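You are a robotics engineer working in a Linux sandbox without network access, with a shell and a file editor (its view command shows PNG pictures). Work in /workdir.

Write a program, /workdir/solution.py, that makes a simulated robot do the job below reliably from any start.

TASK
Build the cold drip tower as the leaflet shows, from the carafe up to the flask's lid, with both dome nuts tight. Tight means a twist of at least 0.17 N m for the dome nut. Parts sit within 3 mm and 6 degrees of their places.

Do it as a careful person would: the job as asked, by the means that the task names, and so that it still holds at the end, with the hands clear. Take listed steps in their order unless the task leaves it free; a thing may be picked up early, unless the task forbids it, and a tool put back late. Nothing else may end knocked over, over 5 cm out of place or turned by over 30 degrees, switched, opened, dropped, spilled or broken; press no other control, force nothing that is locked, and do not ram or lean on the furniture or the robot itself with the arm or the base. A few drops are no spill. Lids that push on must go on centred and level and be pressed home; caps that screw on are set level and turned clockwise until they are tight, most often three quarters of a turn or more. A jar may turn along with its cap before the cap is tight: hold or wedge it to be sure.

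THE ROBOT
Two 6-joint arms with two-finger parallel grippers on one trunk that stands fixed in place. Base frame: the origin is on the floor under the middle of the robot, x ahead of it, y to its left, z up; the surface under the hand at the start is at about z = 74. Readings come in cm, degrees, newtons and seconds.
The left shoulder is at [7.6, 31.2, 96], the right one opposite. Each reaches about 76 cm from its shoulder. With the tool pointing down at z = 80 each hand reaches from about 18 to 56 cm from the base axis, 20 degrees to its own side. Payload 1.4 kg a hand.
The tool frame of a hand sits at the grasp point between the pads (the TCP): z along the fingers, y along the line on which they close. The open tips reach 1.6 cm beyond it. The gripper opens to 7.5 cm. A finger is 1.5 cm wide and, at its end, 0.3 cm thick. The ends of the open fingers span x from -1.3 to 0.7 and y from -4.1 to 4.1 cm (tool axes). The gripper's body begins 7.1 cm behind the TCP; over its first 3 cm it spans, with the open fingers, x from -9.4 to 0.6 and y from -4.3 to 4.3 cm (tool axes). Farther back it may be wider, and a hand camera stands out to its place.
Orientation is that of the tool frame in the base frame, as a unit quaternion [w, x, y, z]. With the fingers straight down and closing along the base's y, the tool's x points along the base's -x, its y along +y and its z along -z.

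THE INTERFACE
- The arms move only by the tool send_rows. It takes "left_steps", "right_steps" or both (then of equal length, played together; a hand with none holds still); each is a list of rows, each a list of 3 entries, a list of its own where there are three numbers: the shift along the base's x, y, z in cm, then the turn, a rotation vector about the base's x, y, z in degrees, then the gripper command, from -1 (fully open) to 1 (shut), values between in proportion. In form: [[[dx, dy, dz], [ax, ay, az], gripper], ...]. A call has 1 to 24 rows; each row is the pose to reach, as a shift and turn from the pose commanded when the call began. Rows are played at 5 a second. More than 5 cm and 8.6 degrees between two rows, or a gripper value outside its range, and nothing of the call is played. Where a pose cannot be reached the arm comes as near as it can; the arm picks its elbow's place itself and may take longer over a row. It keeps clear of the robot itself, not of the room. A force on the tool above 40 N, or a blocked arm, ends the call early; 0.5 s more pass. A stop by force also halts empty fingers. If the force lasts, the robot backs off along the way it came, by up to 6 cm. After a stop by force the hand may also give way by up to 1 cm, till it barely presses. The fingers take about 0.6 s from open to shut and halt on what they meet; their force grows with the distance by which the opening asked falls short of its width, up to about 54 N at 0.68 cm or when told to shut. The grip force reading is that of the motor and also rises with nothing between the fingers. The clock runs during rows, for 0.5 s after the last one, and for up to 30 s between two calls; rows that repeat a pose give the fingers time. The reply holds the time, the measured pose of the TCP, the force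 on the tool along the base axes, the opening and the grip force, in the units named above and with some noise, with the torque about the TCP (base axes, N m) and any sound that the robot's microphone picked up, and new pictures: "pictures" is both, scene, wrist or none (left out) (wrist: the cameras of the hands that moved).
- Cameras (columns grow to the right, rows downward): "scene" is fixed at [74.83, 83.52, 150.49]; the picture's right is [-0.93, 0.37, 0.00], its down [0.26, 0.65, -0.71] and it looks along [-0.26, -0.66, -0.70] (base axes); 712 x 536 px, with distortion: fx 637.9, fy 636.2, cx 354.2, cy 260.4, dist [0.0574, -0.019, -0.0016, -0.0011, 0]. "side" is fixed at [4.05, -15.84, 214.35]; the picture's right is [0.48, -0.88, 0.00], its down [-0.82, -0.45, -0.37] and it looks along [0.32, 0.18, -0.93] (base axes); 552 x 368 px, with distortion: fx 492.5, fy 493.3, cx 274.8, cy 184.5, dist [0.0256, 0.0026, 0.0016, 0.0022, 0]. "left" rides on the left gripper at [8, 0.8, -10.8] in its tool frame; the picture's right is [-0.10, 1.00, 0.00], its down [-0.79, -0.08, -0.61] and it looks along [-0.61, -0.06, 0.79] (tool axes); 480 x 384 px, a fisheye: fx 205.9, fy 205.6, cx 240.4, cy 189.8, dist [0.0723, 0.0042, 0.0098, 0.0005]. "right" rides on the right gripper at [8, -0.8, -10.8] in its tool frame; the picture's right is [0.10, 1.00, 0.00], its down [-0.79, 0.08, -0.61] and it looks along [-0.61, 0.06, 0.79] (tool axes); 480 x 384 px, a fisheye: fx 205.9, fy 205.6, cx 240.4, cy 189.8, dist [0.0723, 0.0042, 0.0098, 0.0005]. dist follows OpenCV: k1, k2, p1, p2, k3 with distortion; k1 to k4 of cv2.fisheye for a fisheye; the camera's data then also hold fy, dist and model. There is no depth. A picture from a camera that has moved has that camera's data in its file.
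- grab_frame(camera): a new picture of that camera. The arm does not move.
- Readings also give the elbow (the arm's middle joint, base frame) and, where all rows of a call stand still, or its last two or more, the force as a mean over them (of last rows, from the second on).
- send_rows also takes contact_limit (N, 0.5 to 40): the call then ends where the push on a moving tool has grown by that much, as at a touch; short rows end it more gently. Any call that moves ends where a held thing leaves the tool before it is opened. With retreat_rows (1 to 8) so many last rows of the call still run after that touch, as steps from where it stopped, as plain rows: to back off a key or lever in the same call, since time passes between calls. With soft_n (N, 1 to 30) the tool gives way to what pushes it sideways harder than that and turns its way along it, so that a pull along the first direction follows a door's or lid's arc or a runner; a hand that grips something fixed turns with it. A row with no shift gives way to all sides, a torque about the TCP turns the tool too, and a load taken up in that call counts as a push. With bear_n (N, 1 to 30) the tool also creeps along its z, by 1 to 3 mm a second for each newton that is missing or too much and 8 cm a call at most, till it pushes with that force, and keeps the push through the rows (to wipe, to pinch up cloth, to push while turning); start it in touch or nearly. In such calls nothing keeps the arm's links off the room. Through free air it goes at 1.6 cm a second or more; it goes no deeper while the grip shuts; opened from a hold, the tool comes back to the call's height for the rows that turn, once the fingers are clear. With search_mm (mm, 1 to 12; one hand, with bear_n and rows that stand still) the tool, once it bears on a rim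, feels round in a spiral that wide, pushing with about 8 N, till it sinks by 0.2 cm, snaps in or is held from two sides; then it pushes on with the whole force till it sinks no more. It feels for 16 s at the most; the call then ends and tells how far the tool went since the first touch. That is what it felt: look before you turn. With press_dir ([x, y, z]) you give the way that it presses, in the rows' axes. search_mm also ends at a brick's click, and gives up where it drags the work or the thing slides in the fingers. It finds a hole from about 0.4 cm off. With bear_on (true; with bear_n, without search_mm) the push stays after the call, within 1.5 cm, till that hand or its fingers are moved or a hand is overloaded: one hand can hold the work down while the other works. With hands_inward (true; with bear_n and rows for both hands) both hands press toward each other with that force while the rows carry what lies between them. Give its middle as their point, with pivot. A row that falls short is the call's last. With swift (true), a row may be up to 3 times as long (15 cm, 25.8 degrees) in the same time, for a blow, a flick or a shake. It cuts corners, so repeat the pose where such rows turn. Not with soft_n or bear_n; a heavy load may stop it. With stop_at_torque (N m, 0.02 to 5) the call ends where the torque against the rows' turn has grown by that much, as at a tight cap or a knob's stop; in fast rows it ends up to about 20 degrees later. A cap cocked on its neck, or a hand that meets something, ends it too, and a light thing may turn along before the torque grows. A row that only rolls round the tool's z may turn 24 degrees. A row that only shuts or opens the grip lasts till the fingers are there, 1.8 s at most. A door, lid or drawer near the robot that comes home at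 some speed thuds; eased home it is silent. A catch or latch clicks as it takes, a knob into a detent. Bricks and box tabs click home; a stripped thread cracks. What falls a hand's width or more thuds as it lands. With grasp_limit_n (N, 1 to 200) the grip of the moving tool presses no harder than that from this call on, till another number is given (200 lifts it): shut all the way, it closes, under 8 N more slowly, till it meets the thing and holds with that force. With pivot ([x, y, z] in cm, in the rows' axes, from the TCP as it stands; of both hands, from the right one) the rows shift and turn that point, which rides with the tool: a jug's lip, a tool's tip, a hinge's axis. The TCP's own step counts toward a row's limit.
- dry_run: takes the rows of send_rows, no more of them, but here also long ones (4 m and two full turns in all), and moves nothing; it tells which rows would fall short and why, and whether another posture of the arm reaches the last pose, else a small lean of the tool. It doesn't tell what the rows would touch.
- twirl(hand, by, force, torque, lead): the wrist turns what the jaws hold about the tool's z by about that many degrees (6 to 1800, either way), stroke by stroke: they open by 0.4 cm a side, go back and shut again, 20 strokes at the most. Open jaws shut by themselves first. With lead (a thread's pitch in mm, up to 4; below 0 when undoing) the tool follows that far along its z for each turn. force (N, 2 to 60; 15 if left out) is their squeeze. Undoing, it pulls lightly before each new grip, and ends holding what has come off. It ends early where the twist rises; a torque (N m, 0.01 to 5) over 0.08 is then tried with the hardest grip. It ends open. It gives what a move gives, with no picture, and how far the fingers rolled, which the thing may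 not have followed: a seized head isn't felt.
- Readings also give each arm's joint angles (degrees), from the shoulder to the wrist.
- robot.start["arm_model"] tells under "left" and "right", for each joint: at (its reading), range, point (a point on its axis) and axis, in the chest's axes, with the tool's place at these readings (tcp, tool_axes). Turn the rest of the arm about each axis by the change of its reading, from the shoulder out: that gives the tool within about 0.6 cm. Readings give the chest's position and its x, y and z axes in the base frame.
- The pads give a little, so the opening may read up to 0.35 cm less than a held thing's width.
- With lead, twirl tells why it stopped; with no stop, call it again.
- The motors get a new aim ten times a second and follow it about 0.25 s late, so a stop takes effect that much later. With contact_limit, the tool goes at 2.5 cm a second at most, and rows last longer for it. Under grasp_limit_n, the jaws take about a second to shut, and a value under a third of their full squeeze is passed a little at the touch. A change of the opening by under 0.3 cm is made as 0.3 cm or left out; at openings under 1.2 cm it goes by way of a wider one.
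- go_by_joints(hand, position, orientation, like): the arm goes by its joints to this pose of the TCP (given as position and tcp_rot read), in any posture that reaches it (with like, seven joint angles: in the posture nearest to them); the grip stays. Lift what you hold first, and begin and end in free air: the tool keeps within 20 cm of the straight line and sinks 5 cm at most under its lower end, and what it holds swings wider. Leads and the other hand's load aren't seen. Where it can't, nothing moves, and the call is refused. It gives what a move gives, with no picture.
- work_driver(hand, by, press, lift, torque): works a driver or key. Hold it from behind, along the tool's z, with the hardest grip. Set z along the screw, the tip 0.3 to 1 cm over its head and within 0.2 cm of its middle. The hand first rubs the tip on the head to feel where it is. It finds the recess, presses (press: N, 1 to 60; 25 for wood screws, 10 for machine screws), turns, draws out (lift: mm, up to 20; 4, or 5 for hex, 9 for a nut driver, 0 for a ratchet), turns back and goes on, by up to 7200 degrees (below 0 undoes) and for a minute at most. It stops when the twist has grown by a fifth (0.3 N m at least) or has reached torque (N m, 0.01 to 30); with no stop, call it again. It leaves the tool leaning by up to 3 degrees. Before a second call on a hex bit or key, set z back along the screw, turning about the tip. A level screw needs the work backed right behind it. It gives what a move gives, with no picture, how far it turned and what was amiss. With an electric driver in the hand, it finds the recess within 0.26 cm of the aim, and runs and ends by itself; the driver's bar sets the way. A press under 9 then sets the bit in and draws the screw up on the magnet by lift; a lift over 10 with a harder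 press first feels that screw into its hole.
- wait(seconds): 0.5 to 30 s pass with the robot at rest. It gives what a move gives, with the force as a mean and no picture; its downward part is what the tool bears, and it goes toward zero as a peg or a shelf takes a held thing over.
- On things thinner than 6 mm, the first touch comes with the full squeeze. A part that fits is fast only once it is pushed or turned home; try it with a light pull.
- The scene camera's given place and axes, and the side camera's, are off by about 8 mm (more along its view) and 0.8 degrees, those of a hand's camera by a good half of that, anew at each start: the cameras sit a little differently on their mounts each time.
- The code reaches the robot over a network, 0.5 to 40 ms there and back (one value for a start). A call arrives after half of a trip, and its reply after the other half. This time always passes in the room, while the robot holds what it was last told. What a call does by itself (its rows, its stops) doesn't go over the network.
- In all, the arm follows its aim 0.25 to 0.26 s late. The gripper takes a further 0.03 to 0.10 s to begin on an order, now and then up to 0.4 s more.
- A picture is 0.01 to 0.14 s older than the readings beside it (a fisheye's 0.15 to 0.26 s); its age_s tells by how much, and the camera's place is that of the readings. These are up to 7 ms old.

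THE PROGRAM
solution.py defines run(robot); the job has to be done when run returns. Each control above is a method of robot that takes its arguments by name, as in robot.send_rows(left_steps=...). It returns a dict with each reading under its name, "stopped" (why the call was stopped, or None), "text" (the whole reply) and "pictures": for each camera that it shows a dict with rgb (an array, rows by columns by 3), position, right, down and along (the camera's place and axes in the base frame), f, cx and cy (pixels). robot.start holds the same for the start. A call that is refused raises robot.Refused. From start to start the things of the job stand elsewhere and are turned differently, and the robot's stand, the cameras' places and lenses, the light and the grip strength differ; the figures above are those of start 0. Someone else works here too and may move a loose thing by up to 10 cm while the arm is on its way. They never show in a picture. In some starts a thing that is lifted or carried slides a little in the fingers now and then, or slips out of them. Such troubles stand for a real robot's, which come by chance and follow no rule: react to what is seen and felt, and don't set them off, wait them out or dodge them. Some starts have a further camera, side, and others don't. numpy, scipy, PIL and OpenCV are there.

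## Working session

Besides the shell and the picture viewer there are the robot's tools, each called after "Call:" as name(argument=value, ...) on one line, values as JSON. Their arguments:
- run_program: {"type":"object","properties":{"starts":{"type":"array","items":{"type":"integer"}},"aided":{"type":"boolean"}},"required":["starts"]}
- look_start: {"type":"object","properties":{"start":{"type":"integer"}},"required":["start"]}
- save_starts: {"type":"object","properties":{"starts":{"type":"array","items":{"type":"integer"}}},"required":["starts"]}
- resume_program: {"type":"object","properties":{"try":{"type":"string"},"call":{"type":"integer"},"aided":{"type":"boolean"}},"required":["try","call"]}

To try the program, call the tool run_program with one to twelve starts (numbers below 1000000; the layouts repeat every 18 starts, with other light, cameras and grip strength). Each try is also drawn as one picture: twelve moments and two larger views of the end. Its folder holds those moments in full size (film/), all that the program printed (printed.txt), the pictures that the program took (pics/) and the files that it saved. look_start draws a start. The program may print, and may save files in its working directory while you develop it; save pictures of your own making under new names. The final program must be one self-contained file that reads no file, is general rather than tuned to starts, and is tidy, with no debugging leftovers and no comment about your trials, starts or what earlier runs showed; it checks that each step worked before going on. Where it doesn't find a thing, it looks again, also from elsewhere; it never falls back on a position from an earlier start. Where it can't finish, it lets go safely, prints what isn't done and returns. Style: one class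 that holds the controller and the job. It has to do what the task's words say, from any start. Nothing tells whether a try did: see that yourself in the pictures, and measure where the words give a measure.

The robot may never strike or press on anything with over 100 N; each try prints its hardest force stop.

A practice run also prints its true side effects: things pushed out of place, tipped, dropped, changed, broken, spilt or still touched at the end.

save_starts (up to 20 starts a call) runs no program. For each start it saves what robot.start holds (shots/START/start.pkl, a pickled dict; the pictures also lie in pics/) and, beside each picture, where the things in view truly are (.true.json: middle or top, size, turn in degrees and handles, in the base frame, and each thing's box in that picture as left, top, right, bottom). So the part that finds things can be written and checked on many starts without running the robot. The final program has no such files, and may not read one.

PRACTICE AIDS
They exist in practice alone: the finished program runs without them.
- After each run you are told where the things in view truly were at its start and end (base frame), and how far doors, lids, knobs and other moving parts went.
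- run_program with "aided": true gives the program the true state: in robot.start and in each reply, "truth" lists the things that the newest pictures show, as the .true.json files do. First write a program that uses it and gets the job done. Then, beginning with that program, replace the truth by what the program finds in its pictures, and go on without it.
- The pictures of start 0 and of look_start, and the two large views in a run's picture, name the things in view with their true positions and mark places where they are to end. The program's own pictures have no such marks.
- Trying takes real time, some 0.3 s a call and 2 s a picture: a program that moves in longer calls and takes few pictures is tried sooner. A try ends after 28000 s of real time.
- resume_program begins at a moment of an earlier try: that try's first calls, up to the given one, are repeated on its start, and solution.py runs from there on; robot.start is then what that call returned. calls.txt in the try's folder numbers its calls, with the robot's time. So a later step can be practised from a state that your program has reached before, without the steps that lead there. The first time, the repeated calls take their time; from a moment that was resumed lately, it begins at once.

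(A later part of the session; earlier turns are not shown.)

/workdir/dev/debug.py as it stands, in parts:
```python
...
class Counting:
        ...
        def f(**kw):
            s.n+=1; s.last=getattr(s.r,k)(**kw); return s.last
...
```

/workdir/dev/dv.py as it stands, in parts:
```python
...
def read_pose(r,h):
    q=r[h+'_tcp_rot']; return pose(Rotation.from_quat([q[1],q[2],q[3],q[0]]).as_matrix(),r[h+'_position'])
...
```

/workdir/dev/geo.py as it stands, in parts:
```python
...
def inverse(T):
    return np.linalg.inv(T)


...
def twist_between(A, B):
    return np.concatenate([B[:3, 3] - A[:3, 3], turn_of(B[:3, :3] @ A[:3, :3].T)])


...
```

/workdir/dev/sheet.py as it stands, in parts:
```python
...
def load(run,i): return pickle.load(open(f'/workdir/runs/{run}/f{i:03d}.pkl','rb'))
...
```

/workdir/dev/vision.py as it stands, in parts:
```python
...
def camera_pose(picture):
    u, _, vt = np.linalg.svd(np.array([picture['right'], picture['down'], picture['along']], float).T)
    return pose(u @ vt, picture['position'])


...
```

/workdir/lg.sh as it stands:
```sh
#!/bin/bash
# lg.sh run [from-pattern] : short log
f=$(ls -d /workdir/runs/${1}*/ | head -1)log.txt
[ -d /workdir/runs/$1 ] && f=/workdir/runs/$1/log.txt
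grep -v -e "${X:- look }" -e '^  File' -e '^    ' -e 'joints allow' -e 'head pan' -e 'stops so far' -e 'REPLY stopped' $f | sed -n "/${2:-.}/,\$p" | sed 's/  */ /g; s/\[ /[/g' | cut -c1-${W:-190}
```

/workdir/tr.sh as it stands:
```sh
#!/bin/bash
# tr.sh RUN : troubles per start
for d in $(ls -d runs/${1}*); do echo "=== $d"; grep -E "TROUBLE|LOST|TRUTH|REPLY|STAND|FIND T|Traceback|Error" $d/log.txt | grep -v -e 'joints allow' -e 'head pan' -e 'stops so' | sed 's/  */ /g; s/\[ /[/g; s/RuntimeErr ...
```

```bash
cd /workdir; N=24 ./tr.sh 048; X=xxxx W=250 ./lg.sh 048_start31 'saved survey' | head -30;  X=xxxx W=250 ./lg.sh 048_start43 | cut -c1-150| head -50
```

```text
=== runs/048_start31
[23 50s] TROUBLE ('stopped in row 5 (right hand): the arm was blocked') drive:333 < move:911 < slide:919 < move_base:895
[23 50s] FIND TOWER
[41 84s] TROUBLE ('stopped in row 5 (right hand): the arm was blocked') drive:333 < move:911 < slide:919 < move_base:895
[41 84s] FIND TOWER
[60 118s] TROUBLE ('stopped in row 5 (right hand): the arm was blocked') drive:333 < move:911 < slide:919 < move_base:895
[60 118s] FIND TOWER
[78 152s] TROUBLE ('stopped in row 5 (right hand): the arm was blocked') drive:333 < move:911 < slide:919 < move_base:895
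[78 152s] FIND TOWER
[96 186s] TROUBLE ('stopped in row 5 (right hand): the arm was blocked') drive:333 < move:911 < slide:919 < move_base:895
[96 186s] FIND TOWER
[114 219s] TROUBLE ('stopped in row 5 (right hand): the arm was blocked') drive:333 < move:911 < slide:919 < move_base:895
[114 219s] FIND TOWER
[132 252s] TROUBLE ('stopped in row 5 (right hand): the arm was blocked') drive:333 < move:911 < slide:919 < move_base:895
=== runs/048_start34
[10 19s] TRUTH elsewhere spacer [27.6, -34.0, 79.6] tilt 0 yaw -92.0
[377 466s] STAND nut [27.64 -34.1 74.45] (0,)
[387 482s] TROUBLE ('stopped in row 5 (right hand): the held thing left the tool') drive:333 < approach:343 < stand:591 < fetch:566
[387 482s] LOST nut [27.86 -34.33 74.48] gap 0.0
[423 526s] REPLY right hand out of reach, approached as far as the arm can row 5 (row 5: joint 4 at its end (1 is at the shoulder); short by 0.2 cm and 6.0 degrees)
[423 526s] TROUBLE ('right hand out of reach, approached as far as the arm can') drive:333 < swing_round:717 < screw:728
[426 536s] TRUTH elsewhere base [39.6, 2.3, 87.8] tilt 0 yaw 120.0
[426 536s] TRUTH elsewhere carafe [39.6, 2.2, 79.9] tilt 0 yaw 131.0
[426 536s] TRUTH elsewhere collar [39.5, 2.3, 84.4] tilt 0 yaw -60.0
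[426 536s] TRUTH elsewhere shelf [39.6, 2.2, 99.8] tilt 0 yaw 120.0
[426 536s] TRUTH elsewhere shelf [39.7, 2.3, 88.1] tilt 0 yaw 120.0
[426 536s] TRUTH elsewhere spacer [35.7, 9.0, 94.0] tilt 0 yaw -132.0
[426 536s] TRUTH elsewhere spacer [43.5, -4.5, 94.0] tilt 0 yaw 5.0
[426 536s] TRUTH elsewhere beaker [39.7, 2.1, 91.1] tilt 0 yaw -38.0
[426 536s] TRUTH elsewhere filter [39.7, 2.1, 91.4] tilt 0 yaw -120.0
[426 536s] TRUTH elsewhere dish [39.7, 2.2, 94.9] tilt 0 yaw -92.0
[448 552s] REPLY right hand out of reach, approached as far as the arm can row 5 (row 5: joint 4 at its end (1 is at the shoulder); short by 0.3 cm and 16.0 degrees)
[448 552s] TROUBLE ('right hand out of reach, approached as far as the arm can') drive:333 < swing_round:717 < screw:728
[451 560s] TRUTH elsewhere carafe [39.6, 2.3, 79.9] tilt 0 yaw 132.0
[451 560s] TRUTH elsewhere shelf [39.6, 2.3, 99.8] tilt 0 yaw 120.0
[451 560s] TRUTH elsewhere shelf [39.6, 2.3, 88.1] tilt 0 yaw 120.0
[451 560s] TRUTH elsewhere spacer [35.7, 9.0, 93.9] tilt 0 yaw -130.0
[451 560s] TRUTH elsewhere spacer [43.5, -4.5, 93.9] tilt 0 yaw 3.0
[451 560s] TRUTH elsewhere beaker [39.6, 2.2, 91.1] tilt 0 yaw -47.0
=== runs/048_start36
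[30 73s] FIND TOWER
[377 487s] STAND shelf [49.54 -18.72 75.54] (0,)
=== runs/048_start43
[17 22s] TRUTH elsewhere collar [54.3, 44.7, 75.5] tilt 0 yaw -90.0
[17 22s] TRUTH elsewhere dish [54.3, 27.7, 75.2] tilt 0 yaw -90.0
[8 15s] == saved survey
[11 36s] f4 look l flas:0.94/0.8/98 beak:0.96/0.8/57 shel:0.95/0.9/111 spac:0.96/0.9/26 base:0.90/0.8/257 err[0.15 0.23 0.02] lean 0.0/0
[13 38s] f5 look r shel:0.92/0.9/87 flas:0.80/0.8/54 beak:0.49/0.6/12? lid:0.94/0.9/45 base:0.87/0.9/215 err[0.18 0.35 0.02] lean 0.0/0
[16 40s] f6 look l flas:0.97/0.8/101 shel:0.95/0.9/116 spac:-? shel:1.00/0.9/46 base:0.96/0.9/199 err[0.18 0.33 0.02] lean 0.0/0
[18 42s] f7 look r shel:0.88/1.0/43 flas:0.76/0.8/63 beak:-? lid:0.99/0.9/25 base:0.93/0.9/178 err[0.18 0.36 0.03] lean 0.1/0
[21 47s] CUT stopped in row 5 (right hand): the arm was blocked; the commanded pose is now the measured one
[23 50s] TROUBLE RuntimeError('stopped in row 5 (right hand): the arm was blocked; the commanded pose is now the measured one') drive:333 < move:911 < slide:919 < move_base:895 < persist:865
[23 50s] == saved t1
[23 50s] FIND TOWER
[26 53s] f8 look l base:0.89/0.8/201 flas:0.91/0.7/62 shel:0.90/0.9/95 shel:0.88/0.8/93 
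[26 53s] f9 find l ['base'] base:0.88/0.8/200 base err[0.21 0.34 0. ] lean 0.0/0
[26 53s] err[0.21 0.33 0. ] lean 0.0/0
[30 71s] f9 look l flas:0.96/0.8/97 beak:0.96/0.8/45 shel:0.95/0.9/109 spac:0.93/0.9/28 base:0.92/0.8/251 err[0.22 0.35 0.01] lean 0.0/0
[32 73s] f10 look r shel:0.89/0.9/63 flas:0.79/0.8/58 beak:0.81/0.6/12 cara:0.83/0.8/18 base:0.86/0.9/196 err[0.23 0.37 0.01] lean 0.0/0
[34 74s] f11 look l flas:0.96/0.8/97 shel:0.92/0.9/116 spac:-? shel:0.96/0.9/47 base:0.94/0.9/198 err[0.22 0.38 0.02] lean 0.0/0
[36 76s] f12 look r shel:0.89/1.0/35 flas:0.76/0.8/64 beak:-? lid:-? base:0.93/0.9/178 err[0.22 0.4 0.02] lean 0.0/0
[39 81s] CUT stopped in row 5 (right hand): the arm was blocked; the commanded pose is now the measured one
[41 84s] TROUBLE RuntimeError('stopped in row 5 (right hand): the arm was blocked; the commanded pose is now the measured one') drive:333 < move:911 < slide:919 < move_base:895 < persist:865
[41 84s] == saved t2
[41 84s] FIND TOWER
[44 87s] f13 look l base:0.92/0.8/199 flas:0.91/0.6/62 shel:0.84/0.9/96 shel:0.94/0.8/94 
[44 87s] f14 find l ['base'] base:0.90/0.8/199 base err[0.22 0.36 0. ] lean 0.0/0
[44 87s] err[0.23 0.35 0. ] lean 0.0/0
[48 104s] f14 look l flas:0.95/0.8/96 beak:0.96/0.8/46 shel:0.94/0.9/109 spac:0.96/0.8/29 base:0.87/0.9/254 err[0.24 0.36 0.01] lean 0.0/0
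[50 106s] f15 look r shel:0.91/0.9/65 flas:0.80/0.8/53 beak:0.65/0.5/12 cara:0.87/0.8/18 base:0.91/0.9/197 err[0.24 0.37 0.01] lean 0.0/0
[53 109s] f16 look l flas:0.97/0.8/101 shel:0.96/0.9/119 spac:-? shel:1.00/0.9/47 base:0.96/0.9/199 err[0.24 0.38 0.01] lean 0.0/0
[55 110s] f17 look r shel:0.83/1.0/36 flas:0.77/0.8/64 beak:-? lid:-? base:0.93/0.9/176 err[0.23 0.39 0.01] lean 0.0/0
[58 115s] CUT stopped in row 5 (right hand): the arm was blocked; the commanded pose is now the measured one
[60 118s] TROUBLE RuntimeError('stopped in row 5 (right hand): the arm was blocked; the commanded pose is now the measured one') drive:333 < move:911 < slide:919 < move_base:895 < persist:865
[60 118s] == saved t3
[3 4s] f0 find l ['base'] base:0.61/0.8/131 base err[1.89 -0.14 -0.01] lean 0.0/0
[3 4s] f1 find l ['tray'] tray:0.84/0.9/64 tray [55.9 36.18] 92
[4 4s] f1 find r ['tray'] 
[7 9s] f2 find r ['tray'] 
[10 11s] f3 find r ['tray'] 
[13 14s] f4 find r ['tray'] tray:0.73/0.8/40 tray [51.4 -23.42] 87
[15 16s] f5 look l base:0.69/0.9/222 
[15 16s] f6 find l ['flask', 'beaker', 'carafe'] flas:0.75/0.7/66 beak:0.77/0.7/74 cara:0.81/0.9/40 flask err[1.2 -0.27 0.06] lean 0.2/0 | beaker err[
[15 16s] f6 find l ['dish', 'collar', 'filter'] dish:0.98/1.0/57 coll:0.97/1.0/59 dish err[1.06 17.99 0.04] lean 0.2/0 | collar err[-2.07 -6.2 -0.01] 
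[15 16s] f6 find l ['seal'] seal:0.56/1.0/50 seal err[0.14 0.42 0.04] lean 0.1/0
[15 16s] f6 find l ['lid'] lid:0.68/1.0/87 lid err[0.28 -0.06 0.06] lean 0.0/0
[17 22s] f6 look r base:0.84/0.9/141 flas:0.76/0.5/37 
[17 22s] TRUTH elsewhere collar [54.3, 44.7, 75.5] tilt 0 yaw -90.0
[17 22s] TRUTH elsewhere dish [54.3, 27.7, 75.2] tilt 0 yaw -90.0
[17 22s] f7 find r ['shelf', 'shelf'] shel:0.87/0.9/135 shel:0.91/1.0/115 shelf err[0.63 -0.43 -0.38] lean 0.4/0 | shelf err[0.79 -0.64 -0.31] lean 8.
[17 22s] f7 find r ['spacer', 'spacer'] spac:0.94/0.7/54 spac:0.95/0.6/58 spacer err[0.51 -0.46 0.04] lean 0.1/0 | spacer err[0.38 -0.41 0.04] lean 0.
[17 22s] f7 find r ['valve'] valv:0.97/1.0/58 valve err[0.46 -0.47 -0.01] lean 0.1/0
[17 22s] f7 find r ['nut', 'nut'] nut:1.00/0.8/42 nut:1.00/0.7/44 nut err[0.4 -0.37 -0.02] lean 0.0/0 | nut err[0.6 -0.31 -0.02] lean 0.0/0
[19 26s] f7 look r shel:0.94/0.9/157 spac:0.98/0.6/71 spac:0.98/0.6/64 shel:0.96/1.0/127 
[19 26s] f8 find r ['filter'] 
[21 28s] f8 look l base:0.75/0.8/223 flas:0.75/0.6/68 lid:0.76/1.0/89 cara:0.81/0.9/39 
[21 28s] f9 find l ['filter'] 
[23 30s] f9 look r shel:0.91/0.9/136 spac:0.97/0.6/58 spac:1.00/0.7/54 shel:0.88/1.0/115 
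[23 30s] f10 find r ['filter'] 
[25 32s] f10 look l base:0.67/0.9/229 flas:0.82/0.7/81 shel:0.80/0.8/101 cara:0.83/0.8/18 
[25 32s] f11 find l ['filter'] 
[27 35s] f11 look r spac:0.91/0.5/56 shel:0.93/0.8/163 shel:0.91/1.0/135 spac:0.91/0.8/54 
[27 35s] f12 find r ['filter'] 
[29 39s] f12 look l base:0.82/0.9/142 flas:0.80/0.7/90 lid:0.74/1.0/87 cara:0.92/0.9/57 
[29 39s] f13 find l ['filter'] 
[31 41s] f13 look r spac:0.85/0.5/66 shel:0.87/0.9/130 shel:0.91/1.0/116 spac:1.00/0.7/50 
[31 41s] f14 find r ['filter'] 
[33 45s] f14 look l base:0.71/0.9/215 spac:0.82/0.8/62 shel:0.92/0.9/69 shel:0.86/1.0/126 
[33 45s] f15 find l ['filter'] 
[35 50s] f15 look r spac:0.81/0.5/75 shel:0.94/0.9/153 base:0.90/0.9/133 shel:0.94/1.0/134 
[35 50s] f16 find r ['filter'] 
[38 54s] f16 look l cara:0.88/0.9/67 flas:0.86/0.7/75 base:0.81/0.8/93 beak:0.83/0.7/76 
[38 54s] f17 find l ['filter'] 
[40 56s] f17 look r shel:0.92/0.9/136 spac:0.92/0.6/60 base:0.85/0.9/149 spac:0.96/0.8/52 
[40 56s] f18 find r ['filter'] 
[42 59s] f18 look l base:0.81/0.9/242 flas:0.80/0.7/107 beak:0.62/0.4/22 shel:0.67/0.9/99 
[42 59s] f19 find l ['filter'] 
```

```bash
cd /workdir; W=200 ./lg.sh 048_start34 'saved 9' | head -70
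```

```text
[365 444s] == saved 9
[365 444s] pick nut right az 61 tilt 6 worst 1.0 [22.4 -16.25 74.39]
[377 466s] gap 2.19 grip moved [0.09 0.01 -0.17 -0.51 0.23 -0.23]
[377 466s] STAND nut [27.64 -34.1 74.45] (0,)
[387 482s] CUT stopped in row 5 (right hand): the held thing left the tool; the commanded pose is now the measured one
[387 482s] TROUBLE RuntimeError('stopped in row 5 (right hand): the held thing left the tool; the commanded pose is now the measured one') drive:333 < approach:343 < stand:591 < fetch:566 < add_part:7
[387 482s] == saved t1
[387 482s] LOST nut [27.86 -34.33 74.48] gap 0.0
[388 484s] FIND AGAIN nut [27.86 -34.33 74.4 ]
[391 489s] pick nut right az 55 tilt 35 worst 1.0 [28.02 -33.84 74.43]
[401 503s] gap 2.32 grip moved [-0.09 0.01 -0.28 0. -2.27 -0.18]
[401 503s] seat nut
[405 511s] miss [1.46 0.5 -4.17 -0.05 -0.78 0. ] true [-1.59 -0.53 4.11] 3 F [-4.2, -3.1, -3.6] lag [0.26 -0.13 0.29] gap 2.32
[408 513s] miss [0.22 -0.14 -2.18 0.65 -1.39 0. ] true [-0.29 0.07 2.11] 3 F [0.4, -0.1, -0.7] lag [0.22 -0.21 0.45] gap 2.32
[411 514s] miss [0.06 -0.05 -1.54 1.27 -0.98 0. ] true [-0.19 0.07 1.51] 3 F [2.5, 1.7, 1.6] lag [0.19 -0.26 0.79] gap 2.32
[414 515s] miss [-0.06 0.05 -1.68 0.2 0.19 -0. ] true [-0.1 -0.13 1.51] 1 F [4.3, 3.2, 1.3] lag [0.16 -0.18 0.87] gap 2.32
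[417 517s] miss [-0.06 -0.07 -0.83 0.39 0.57 -0. ] true [-0.1 -0.04 0.71] 0 F [2.1, 1.6, 0.6] lag [0.1 -0.25 0.46] gap 2.32
[420 519s] miss [-0.08 -0.06 -0.8 0.53 0.89 -0. ] true [-0.1 -0.04 0.71] 0 F [0.5, 1.5, 2.5] lag [0.12 -0.25 0. ] gap 2.3
[423 526s] REPLY right hand out of reach, approached as far as the arm can row 5 (row 5: joint 4 at its end (1 is at the shoulder); short by 0.2 cm and 6.0 degrees)
[423 526s] CUT right hand out of reach, approached as far as the arm can
[423 526s] TROUBLE RuntimeError('right hand out of reach, approached as far as the arm can') drive:333 < swing_round:717 < screw:728 < add_part:782 < persist:865
[423 526s] == saved t2
[423 526s] seat nut
[426 536s] TRUTH elsewhere base [39.6, 2.3, 87.8] tilt 0 yaw 120.0
[426 536s] TRUTH elsewhere carafe [39.6, 2.2, 79.9] tilt 0 yaw 131.0
[426 536s] TRUTH elsewhere collar [39.5, 2.3, 84.4] tilt 0 yaw -60.0
[426 536s] TRUTH elsewhere shelf [39.6, 2.2, 99.8] tilt 0 yaw 120.0
[426 536s] TRUTH elsewhere shelf [39.7, 2.3, 88.1] tilt 0 yaw 120.0
[426 536s] TRUTH elsewhere spacer [35.7, 9.0, 94.0] tilt 0 yaw -132.0
[426 536s] TRUTH elsewhere spacer [43.5, -4.5, 94.0] tilt 0 yaw 5.0
[426 536s] TRUTH elsewhere beaker [39.7, 2.1, 91.1] tilt 0 yaw -38.0
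[426 536s] TRUTH elsewhere filter [39.7, 2.1, 91.4] tilt 0 yaw -120.0
[426 536s] TRUTH elsewhere dish [39.7, 2.2, 94.9] tilt 0 yaw -92.0
[427 536s] miss [1.98 1.46 -3.06 2. -0.64 0. ] true [-1.79 4.06 2.91] 1 F [-1.5, -1.5, -0.6] lag [0.97 0.36 1.83] gap 2.27
[430 538s] miss [0.73 -0.04 -1.65 1.6 0.01 -0. ] true [-0.49 5.56 1.51] 1 F [1.3, 1.9, 1.4] lag [0.74 -0.09 1.07] gap 2.27
[433 539s] miss [0.23 -0.12 -1.58 0.08 0.28 -0. ] true [-0.19 5.76 1.51] 2 F [-3.0, -1.6, -1.3] lag [0.97 -0.22 1.38] gap 2.27
[436 541s] miss [-0.23 -0.03 -1.73 -0.8 0.26 0. ] true [0.31 5.66 1.71] 2 F [-2.0, -1.4, -1.8] lag [0.72 -0.23 1.3 ] gap 2.27
[439 542s] miss [-0.05 -0.11 -1.7 -0.47 0.22 0. ] true [0.31 5.56 1.61] 2 F [5.5, 4.7, 3.2] lag [0.68 -0.3 1.17] gap 2.27
[442 543s] miss [0.02 0.11 -1.31 0.06 -0.18 0. ] true [0.21 5.36 1.31] 1 F [-5.0, -5.7, -5.3] lag [0.73 -0.2 1.47] gap 2.27
[445 545s] miss [-0.04 0.05 -0.35 -0.04 -0.32 0. ] true [0.21 5.46 0.31] 1 F [2.8, 1.6, 0.4] lag [0.67 -0.14 1.62] gap 2.27
[448 552s] REPLY right hand out of reach, approached as far as the arm can row 5 (row 5: joint 4 at its end (1 is at the shoulder); short by 0.3 cm and 16.0 degrees)
[448 552s] CUT right hand out of reach, approached as far as the arm can
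[448 552s] TROUBLE RuntimeError('right hand out of reach, approached as far as the arm can') drive:333 < swing_round:717 < screw:728 < add_part:782 < persist:865
[448 552s] == saved t3
[448 552s] seat nut
[451 560s] TRUTH elsewhere carafe [39.6, 2.3, 79.9] tilt 0 yaw 132.0
[451 560s] TRUTH elsewhere shelf [39.6, 2.3, 99.8] tilt 0 yaw 120.0
[451 560s] TRUTH elsewhere shelf [39.6, 2.3, 88.1] tilt 0 yaw 120.0
[451 560s] TRUTH elsewhere spacer [35.7, 9.0, 93.9] tilt 0 yaw -130.0
[451 560s] TRUTH elsewhere spacer [43.5, -4.5, 93.9] tilt 0 yaw 3.0
[451 560s] TRUTH elsewhere beaker [39.6, 2.2, 91.1] tilt 0 yaw -47.0
[451 560s] TRUTH elsewhere filter [39.6, 2.4, 91.4] tilt 0 yaw -136.0
[451 560s] TRUTH elsewhere dish [39.7, 2.3, 94.9] tilt 0 yaw -106.0
[452 560s] miss [1.9 0.96 -2.87 2.07 1.68 -0. ] true [-1.89 4.76 2.8 ] 3 F [-1.7, -1.1, -1.8] lag [1.15 0.13 1.43] gap 2.27
[455 562s] miss [1.04 0.34 -1.11 3.33 0.82 -0. ] true [-0.99 5.46 1.1 ] 4 F [-5.7, -5.0, -4.9] lag [1.11 0.25 1.65] gap 2.27
[458 563s] miss [0.03 -0.17 -2.13 -0.31 0.71 0. ] true [0.01 5.86 2.1 ] 0 F [-0.1, 0.7, 0.4] lag [1.16 0.11 1.37] gap 2.27
[461 564s] miss [0.04 -0.01 -1.65 0.08 -0.1 0. ] true [0.11 5.66 1.6 ] 1 F [2.0, 1.1, 0.0] lag [1.2 0.11 1.42] gap 2.27
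[464 566s] miss [-0.08 -0.03 0.18 0.92 -0.96 0. ] true [0.21 5.66 -0.3 ] 2 F [2.5, 2.2, 0.9] lag [1.09 0.06 2.1 ] gap 2.27
[467 572s] stroke az 10 tq [0.01, -0.03, 0.03] F [-3.0, -2.4, -3.0] gap 2.24 grip 55.4 h -1.65 (101.3, -3.0)
[468 573s] REPLY right hand out of reach, approached as far as the arm can row 3 (row 3: joint 4 at its end (1 is at the shoulder); short by 0.3 cm and 14.0 degrees)
[468 573s] CUT right hand out of reach, approached as far as the arm can
[468 573s] TROUBLE RuntimeError('right hand out of reach, approached as far as the arm can') drive:333 < swing_round:717 < screw:728 < add_part:782 < persist:865
[468 573s] == saved t4
[468 573s] seat nut
[469 578s] REPLY heard thud, thud
[472 582s] miss [2.67 1.47 -2.37 4.22 1.73 -0. ] true None None F [-2.0, -2.0, -3.6] lag [1.84 0.49 2.05] gap 2.24
[472 582s] TROUBLE RuntimeError('the base is not to be seen where it should be') inspect:630 < seat:636 < add_part:776 < persist:865
[472 582s] == saved t5
[472 582s] FIND TOWER
[474 585s] f236 find l ['base'] 
```

```bash
cd /workdir/dev; python3 show.py 048_start43 all 0 0 5; cat > q3.py <<'E'
from debug import *
for run in sorted(glob.glob('/workdir/runs/04[378]_start*')) if (glob:=__import__('glob')) else 0:
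  for i in (0,1,2):
    try: f=pickle.load(open(f'{run}/f{i:03d}.pkl','rb'))
    except: continue
    h=f['cam']; given=inverse(dv.read_pose(f['read'],h))@camera_pose(f['pic'])
    if i==0 or h=='right': print(run[-12:],h,twist_between(given,f['mount']),f['cast'])
    if h=='right': break
E
OMP_NUM_THREADS=1 python3 q3.py
```

```text
s/043_start1 left [-0.2  -0.43  0.21 -0.11 -0.07  0.13] [ 0.11 -0.27]
s/043_start1 right [ 0.39  0.3  -0.33 -0.12  0.01 -0.06] [ 0.16 -0.3 ]
/043_start10 left [ 0.58  0.39 -0.63 -0.19  0.04  0.  ] [ 0.15 -0.36]
/043_start10 right [-0.31  0.02  0.04 -0.3  -0.06  0.17] [ 0.14 -0.33]
/043_start11 left [ 0.43  0.9  -0.57 -0.38 -0.    0.04] [ 0.15 -0.3 ]
/043_start11 right [-0.22 -0.04  1.2  -0.01 -0.   -0.07] [ 0.17 -0.31]
/043_start12 left [ 0.51 -0.55 -0.24 -0.05  0.13  0.11] [ 0.16 -0.28]
/043_start12 right [-0.43 -0.42 -0.25 -0.27 -0.13  0.18] [ 0.1  -0.25]
/043_start14 left [ 0.01  0.07  0.51 -0.05 -0.03  0.  ] [ 0.18 -0.31]
/043_start14 right [-0.26 -0.18  0.31  0.17 -0.11 -0.11] [ 0.16 -0.31]
/043_start15 left [ 0.55  0.21 -0.11 -0.29 -0.01  0.07] [ 0.15 -0.3 ]
/043_start15 right [ 0.34 -0.1   0.36 -0.08  0.15  0.03] [ 0.16 -0.31]
s/043_start3 left [ 0.27  0.06  0.29 -0.16  0.12  0.02] [ 0.16 -0.22]
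s/043_start3 right [-0.08  0.12 -0.38  0.09 -0.03 -0.07] [ 0.13 -0.29]
s/043_start5 left [-0.23 -0.36  0.07 -0.09 -0.08  0.11] [ 0.23 -0.37]
s/043_start5 right [-0.02 -0.12  0.13  0.19 -0.11 -0.1 ] [ 0.18 -0.35]
s/043_start6 left [-0.05 -0.27 -0.19  0.24  0.   -0.11] [ 0.18 -0.32]
s/043_start6 right [ 0.14 -0.07 -0.09 -0.06 -0.05  0.04] [ 0.16 -0.29]
s/043_start7 left [-0.72  0.14  1.09  0.07 -0.   -0.09] [ 0.09 -0.29]
s/043_start7 right [-0.16  0.35  0.68 -0.04 -0.   -0.03] [ 0.13 -0.31]
s/043_start8 left [-0.05 -0.15 -0.03  0.06  0.04 -0.06] [ 0.16 -0.27]
s/043_start8 right [-0.62 -0.1   0.4  -0.12 -0.16  0.08] [ 0.16 -0.29]
s/043_start9 left [-0.    0.06  0.01 -0.01 -0.02 -0.  ] [ 0.17 -0.36]
s/043_start9 right [-0.49 -0.06 -0.17 -0.18 -0.24  0.08] [ 0.17 -0.37]
s/047_start0 left [-0.06 -0.19  0.58 -0.24  0.01  0.09] [ 0.09 -0.26]
s/047_start0 right [-0.36  0.53 -0.12 -0.22 -0.06 -0.  ] [ 0.17 -0.27]
/047_start13 left [-0.29  0.01 -0.38 -0.09 -0.1   0.04] [ 0.22 -0.33]
/047_start13 right [-0.14 -0.21  0.48 -0.21  0.1   0.07] [ 0.13 -0.3 ]
/047_start16 left [ 0.23  0.21 -0.01 -0.32 -0.01  0.11] [ 0.29 -0.45]
/047_start16 right [ 0.15 -0.22 -0.67 -0.08 -0.06  0.02] [ 0.14 -0.35]
s/047_start4 left [-0.16 -0.1  -0.68 -0.26 -0.02  0.12] [ 0.11 -0.25]
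s/047_start4 right [ 1.19  0.23 -0.83 -0.21 -0.02  0.  ] [ 0.09 -0.25]
/048_start31 left [ 0.16  0.53  0.04  0.02  0.01 -0.13] [ 0.15 -0.33]
/048_start31 right [ 0.44 -0.17 -0.59  0.05  0.14 -0.04] [ 0.09 -0.3 ]
/048_start34 left [-0.18  0.04 -0.09 -0.15 -0.05  0.09] [ 0.14 -0.32]
/048_start34 right [-0.41  0.45  0.74 -0.06  0.01 -0.06] [ 0.16 -0.31]
/048_start36 left [-0.16  0.06  0.38  0.03 -0.1  -0.07] [ 0.19 -0.31]
/048_start36 right [ 0.13  0.23  0.1  -0.08  0.03  0.01] [ 0.16 -0.3 ]
/048_start43 left [ 0.03 -0.47 -0.13 -0.24  0.08  0.18] [ 0.15 -0.29]
/048_start43 right [ 0.14 -0.48  0.54  0.23  0.16  0.  ] [ 0.1  -0.25]
```

View /workdir/v/s.png

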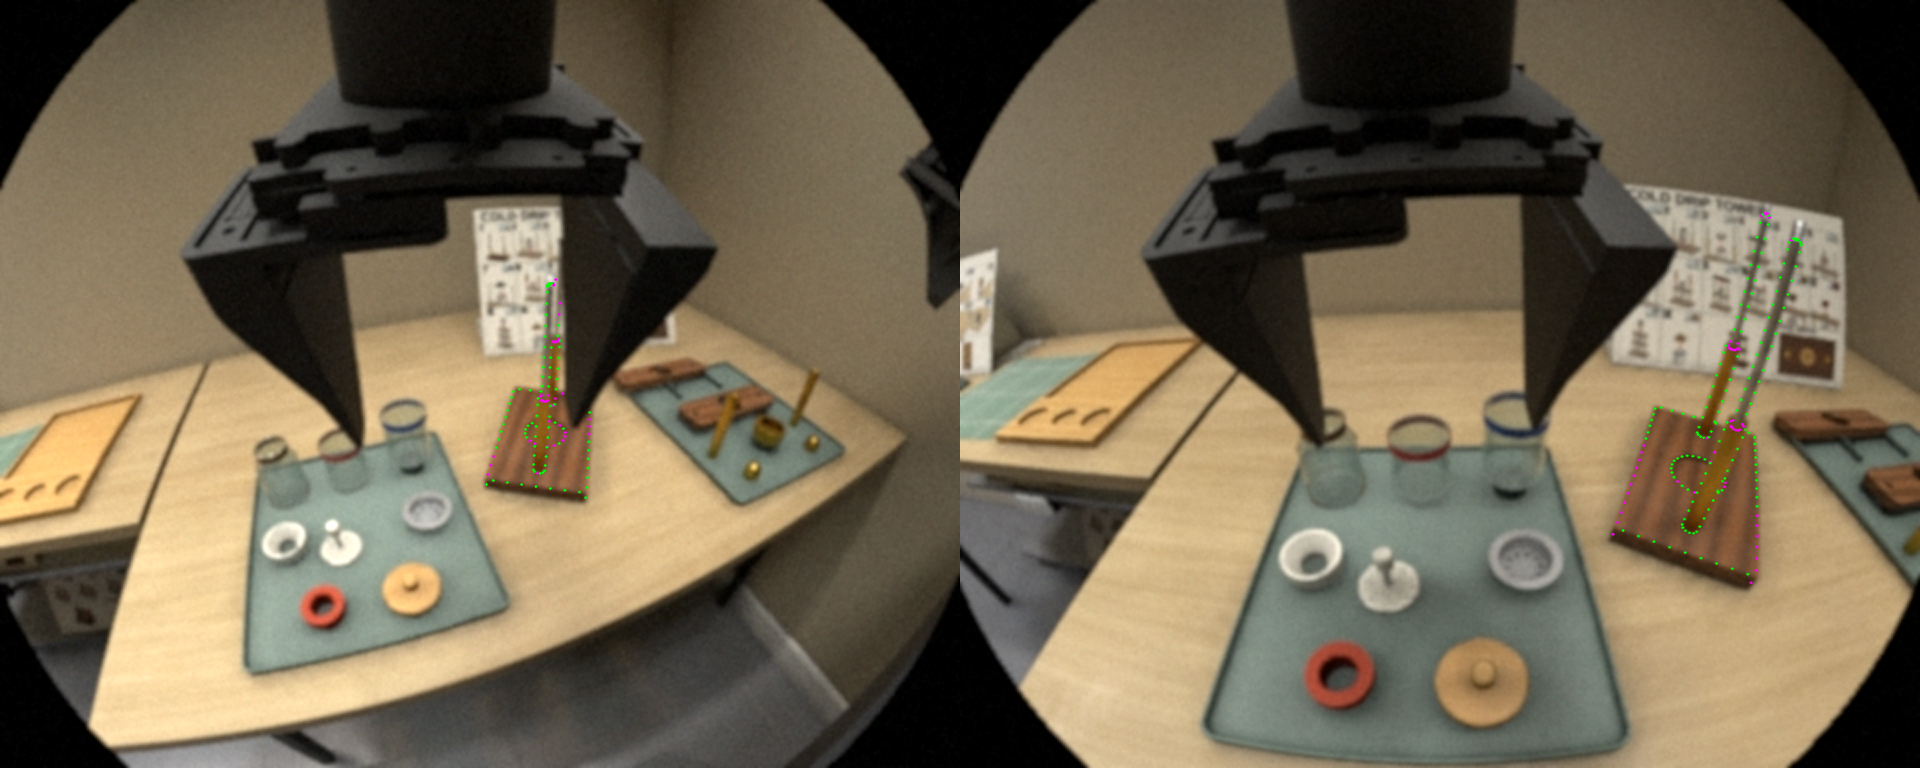

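```bash
cd /workdir; wc -l dev/{geo,arm,shapes,vision,plan,job,debug}.py; cat dev/geo.py dev/arm.py
```

```text
   122 dev/geo.py
    87 dev/arm.py
   183 dev/shapes.py
   322 dev/vision.py
   507 dev/plan.py
   989 dev/job.py
   119 dev/debug.py
  2329 total
import itertools
from functools import lru_cache
from types import SimpleNamespace as Record

import cv2
import numpy as np
from scipy.spatial import ConvexHull
from scipy.spatial.distance import cdist
from scipy.spatial.transform import Rotation

# ---------------------------------------------------------------- poses (cm, degrees)

UP = np.array([0.0, 0.0, 1.0])


def unit(v):
    v = np.asarray(v, float)
    return v / (np.sqrt((v * v).sum(-1, keepdims=True)) + 1e-12)


def norm(v):
    return float(np.linalg.norm(v))


def wrap(angle, period=360.0):
    return (angle + period / 2) % period - period / 2


def turn(rotvec):
    return cv2.Rodrigues(np.radians(np.asarray(rotvec, float)))[0]


def turn_of(matrix):
    return np.degrees(Rotation.from_matrix(matrix).as_rotvec())


def yaw(angle):
    return turn([0, 0, angle])


def heading(v):
    return float(np.degrees(np.arctan2(v[1], v[0])))


def toward(angle):
    return np.array([np.cos(np.radians(angle)), np.sin(np.radians(angle)), 0.0])


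def pose(rotation=None, position=(0, 0, 0)):
    T = np.eye(4)
    if rotation is not None:
        T[:3, :3] = rotation
    T[:3, 3] = position
    return T


def inverse(T):
    return np.linalg.inv(T)


def apply(T, points):
    return np.asarray(points, float) @ T[:3, :3].T + T[:3, 3]


def shifted(T, shift):
    return pose(T[:3, :3], T[:3, 3] + shift)


def raised(T, height):
    return shifted(T, height * UP)


def twisted(T, twist):
    """T shifted by twist[:3] and turned about its own origin by twist[3:]."""
    return pose(turn(twist[3:]) @ T[:3, :3], T[:3, 3] + twist[:3])


def twist_between(A, B):
    return np.concatenate([B[:3, 3] - A[:3, 3], turn_of(B[:3, :3] @ A[:3, :3].T)])


def lever(offset):
    """The matrix that carries a twist over to a point at this offset."""
    M = np.eye(6)
    M[:3, 3:] = np.radians(np.cross(np.eye(3), offset)).T
    return M


def about(point, rotvec):
    """The motion that turns round a point."""
    R = turn(rotvec)
    return pose(R, np.asarray(point) - R @ point)


def swing(a, b):
    """The shortest rotation vector that takes direction a to direction b."""
    axis = np.cross(a, b)
    return unit(axis) * np.degrees(np.arctan2(norm(axis), np.dot(a, b)))


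def lean_of(T):
    return norm(swing(T[:3, 2], UP))


def tool_axes(azimuth, tilt, roll=0.0):
    """Fingers that point down, leaned forward by tilt along the azimuth."""
    return yaw(azimuth) @ turn([0, -tilt, 0]) @ np.diag([-1.0, 1.0, -1.0]) @ yaw(roll)


def azimuth_of(T):
    return wrap(heading(T[:3, 1]) - 90)


def steps_between(A, B, stride, swivel):
    """Even steps from A, which is left out, to B."""
    twist = twist_between(A, B)
    count = max(1, int(np.ceil(max(norm(twist[:3]) / stride, norm(twist[3:]) / swivel))))
    return [twisted(A, twist * k / count) for k in range(1, count + 1)]


def steps_through(poses, stride, swivel):
    return [T for A, B in zip(poses, poses[1:]) for T in steps_between(A, B, stride, swivel)]
from geo import *

# ---------------------------------------------------------------- the arms

SIDES = ('left', 'right')
OTHER = {'left': 'right', 'right': 'left'}
OUTWARD = {'left': 1, 'right': -1}
SHOULDERS = {'left': np.array([6.0, 30.0, 96.0]), 'right': np.array([6.0, -30.0, 96.0])}
SHOULDER_OFFSET, UPPER_ARM, FOREARM, ELBOW_BEND, WRIST_LINK = 2.0, 26.4, 25.23, 13.76, 7.41
WRIST_TO_TCP = np.array([4.4, 0.0, 16.65])
JOINT_STIFFNESS = np.array([1.4, 1.4, 1.4, 0.17, 0.17, 0.17])  # N m per degree
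JOINT_LIMITS = np.array([[-140, 140], [-88, 118], [ELBOW_BEND + 8, 175], [-88, 88], [-88, 88], [-118, 118]])


def nearer_side(point):
    return min(SIDES, key=lambda side: norm(point - SHOULDERS[side]))


def posture(side, T):
    """The joint angles, axes and places that put the tool at T, or None out of reach.

    The margin is in degrees to the nearest joint limit; a centimetre of spare reach counts as three."""
    wrist = T[:3, 3] - T[:3, :3] @ WRIST_TO_TCP
    offset = wrist - SHOULDERS[side]
    sweep = heading(offset)
    ahead, across = toward(sweep), toward(sweep + 90)
    z = T[:3, 2]
    pitch = np.arctan2(z @ ahead, z[2]) % (2 * np.pi)
    link = np.sin(pitch) * ahead + np.cos(pitch) * UP
    hinge = np.cos(pitch) * ahead - np.sin(pitch) * UP
    span = offset - SHOULDER_OFFSET * ahead - WRIST_LINK * link
    cosine = (span @ span - UPPER_ARM ** 2 - FOREARM ** 2) / (2 * UPPER_ARM * FOREARM)
    if abs(cosine) > 1:
        return None
    bend = np.arccos(cosine)
    lift = np.arctan2(span @ ahead, span[2]) - np.arctan2(FOREARM * np.sin(bend), UPPER_ARM + FOREARM * cosine)
    shoulder = SHOULDERS[side] + SHOULDER_OFFSET * ahead
    elbow = shoulder + UPPER_ARM * (np.sin(lift) * ahead + np.cos(lift) * UP)
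    lift, bend, pitch = np.degrees([lift, bend + np.radians(ELBOW_BEND), pitch])
    angles = np.array([sweep, lift, bend, pitch - lift - bend, np.degrees(np.arcsin(z @ across)),
                       heading([hinge @ T[:3, 0], -hinge @ T[:3, 1]])])
    return Record(angles=angles, axes=np.array([UP, across, across, across, -hinge, z]),
                  places=np.array([SHOULDERS[side], shoulder, elbow, shoulder + span, wrist, wrist]),
                  margin=min((angles - JOINT_LIMITS[:, 0]).min(), (JOINT_LIMITS[:, 1] - angles).min(),
                             3 * (UPPER_ARM + FOREARM - norm(span))))


def joint_rates(side, T):
    """The tool's twist per degree of each joint."""
    joints = posture(side, T)
    if joints is None:
        return joint_rates(side, shifted(T, 0.02 * (SHOULDERS[side] - T[:3, 3])))
    return np.hstack([np.radians(np.cross(joints.axes, T[:3, 3] - joints.places)), joints.axes]).T


@lru_cache(maxsize=None)
def usual_rates(side):
    return joint_rates(side, pose(tool_axes(0, 30), SHOULDERS[side] * [0, 0.6, 0] + [42, 0, 88]))


def error_rates(side, T):
    """How an arm's errors twist the true tool away from a reading T: six joint offsets, a constant and a wandering twist."""
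    rates = joint_rates(side, T)
    rates[:3] -= usual_rates(side)[:3]
    return np.hstack([rates, np.eye(6), np.eye(6)])


def give(side, T, force, torque=(0, 0, 0)):
    """The twist by which the command has to lead the soft arm for the tool to exert this force and torque."""
    rates = joint_rates(side, T)
    return rates @ (rates.T @ np.r_[np.degrees(force) / 100, torque] / JOINT_STIFFNESS)


def leaning_on(side, T, force):
    """The command at which the soft arm, held up at T, exerts this force."""
    bend = joint_rates(side, T)[:3].T @ np.degrees(force) / 100 / JOINT_STIFFNESS
    for _ in range(4):
        T = twisted(T, joint_rates(side, T) @ bend / 4)
    return T


def link_balls(joints):
    """Centres and radii of balls that cover the arm from its upper link to the wrist."""
    _, shoulder, elbow, knuckle, wrist, _ = joints.places
    centres = [(shoulder + elbow) / 2, elbow, *np.linspace(elbow, knuckle, 5)[1:], wrist,
               wrist + 2.5 * joints.axes[4], wrist - 2.5 * joints.axes[4]]
    return np.array(centres), np.array([5.0, 6.0, 4.5, 4.0, 4.0, 4.5, 4.2, 4.0, 4.0])
```

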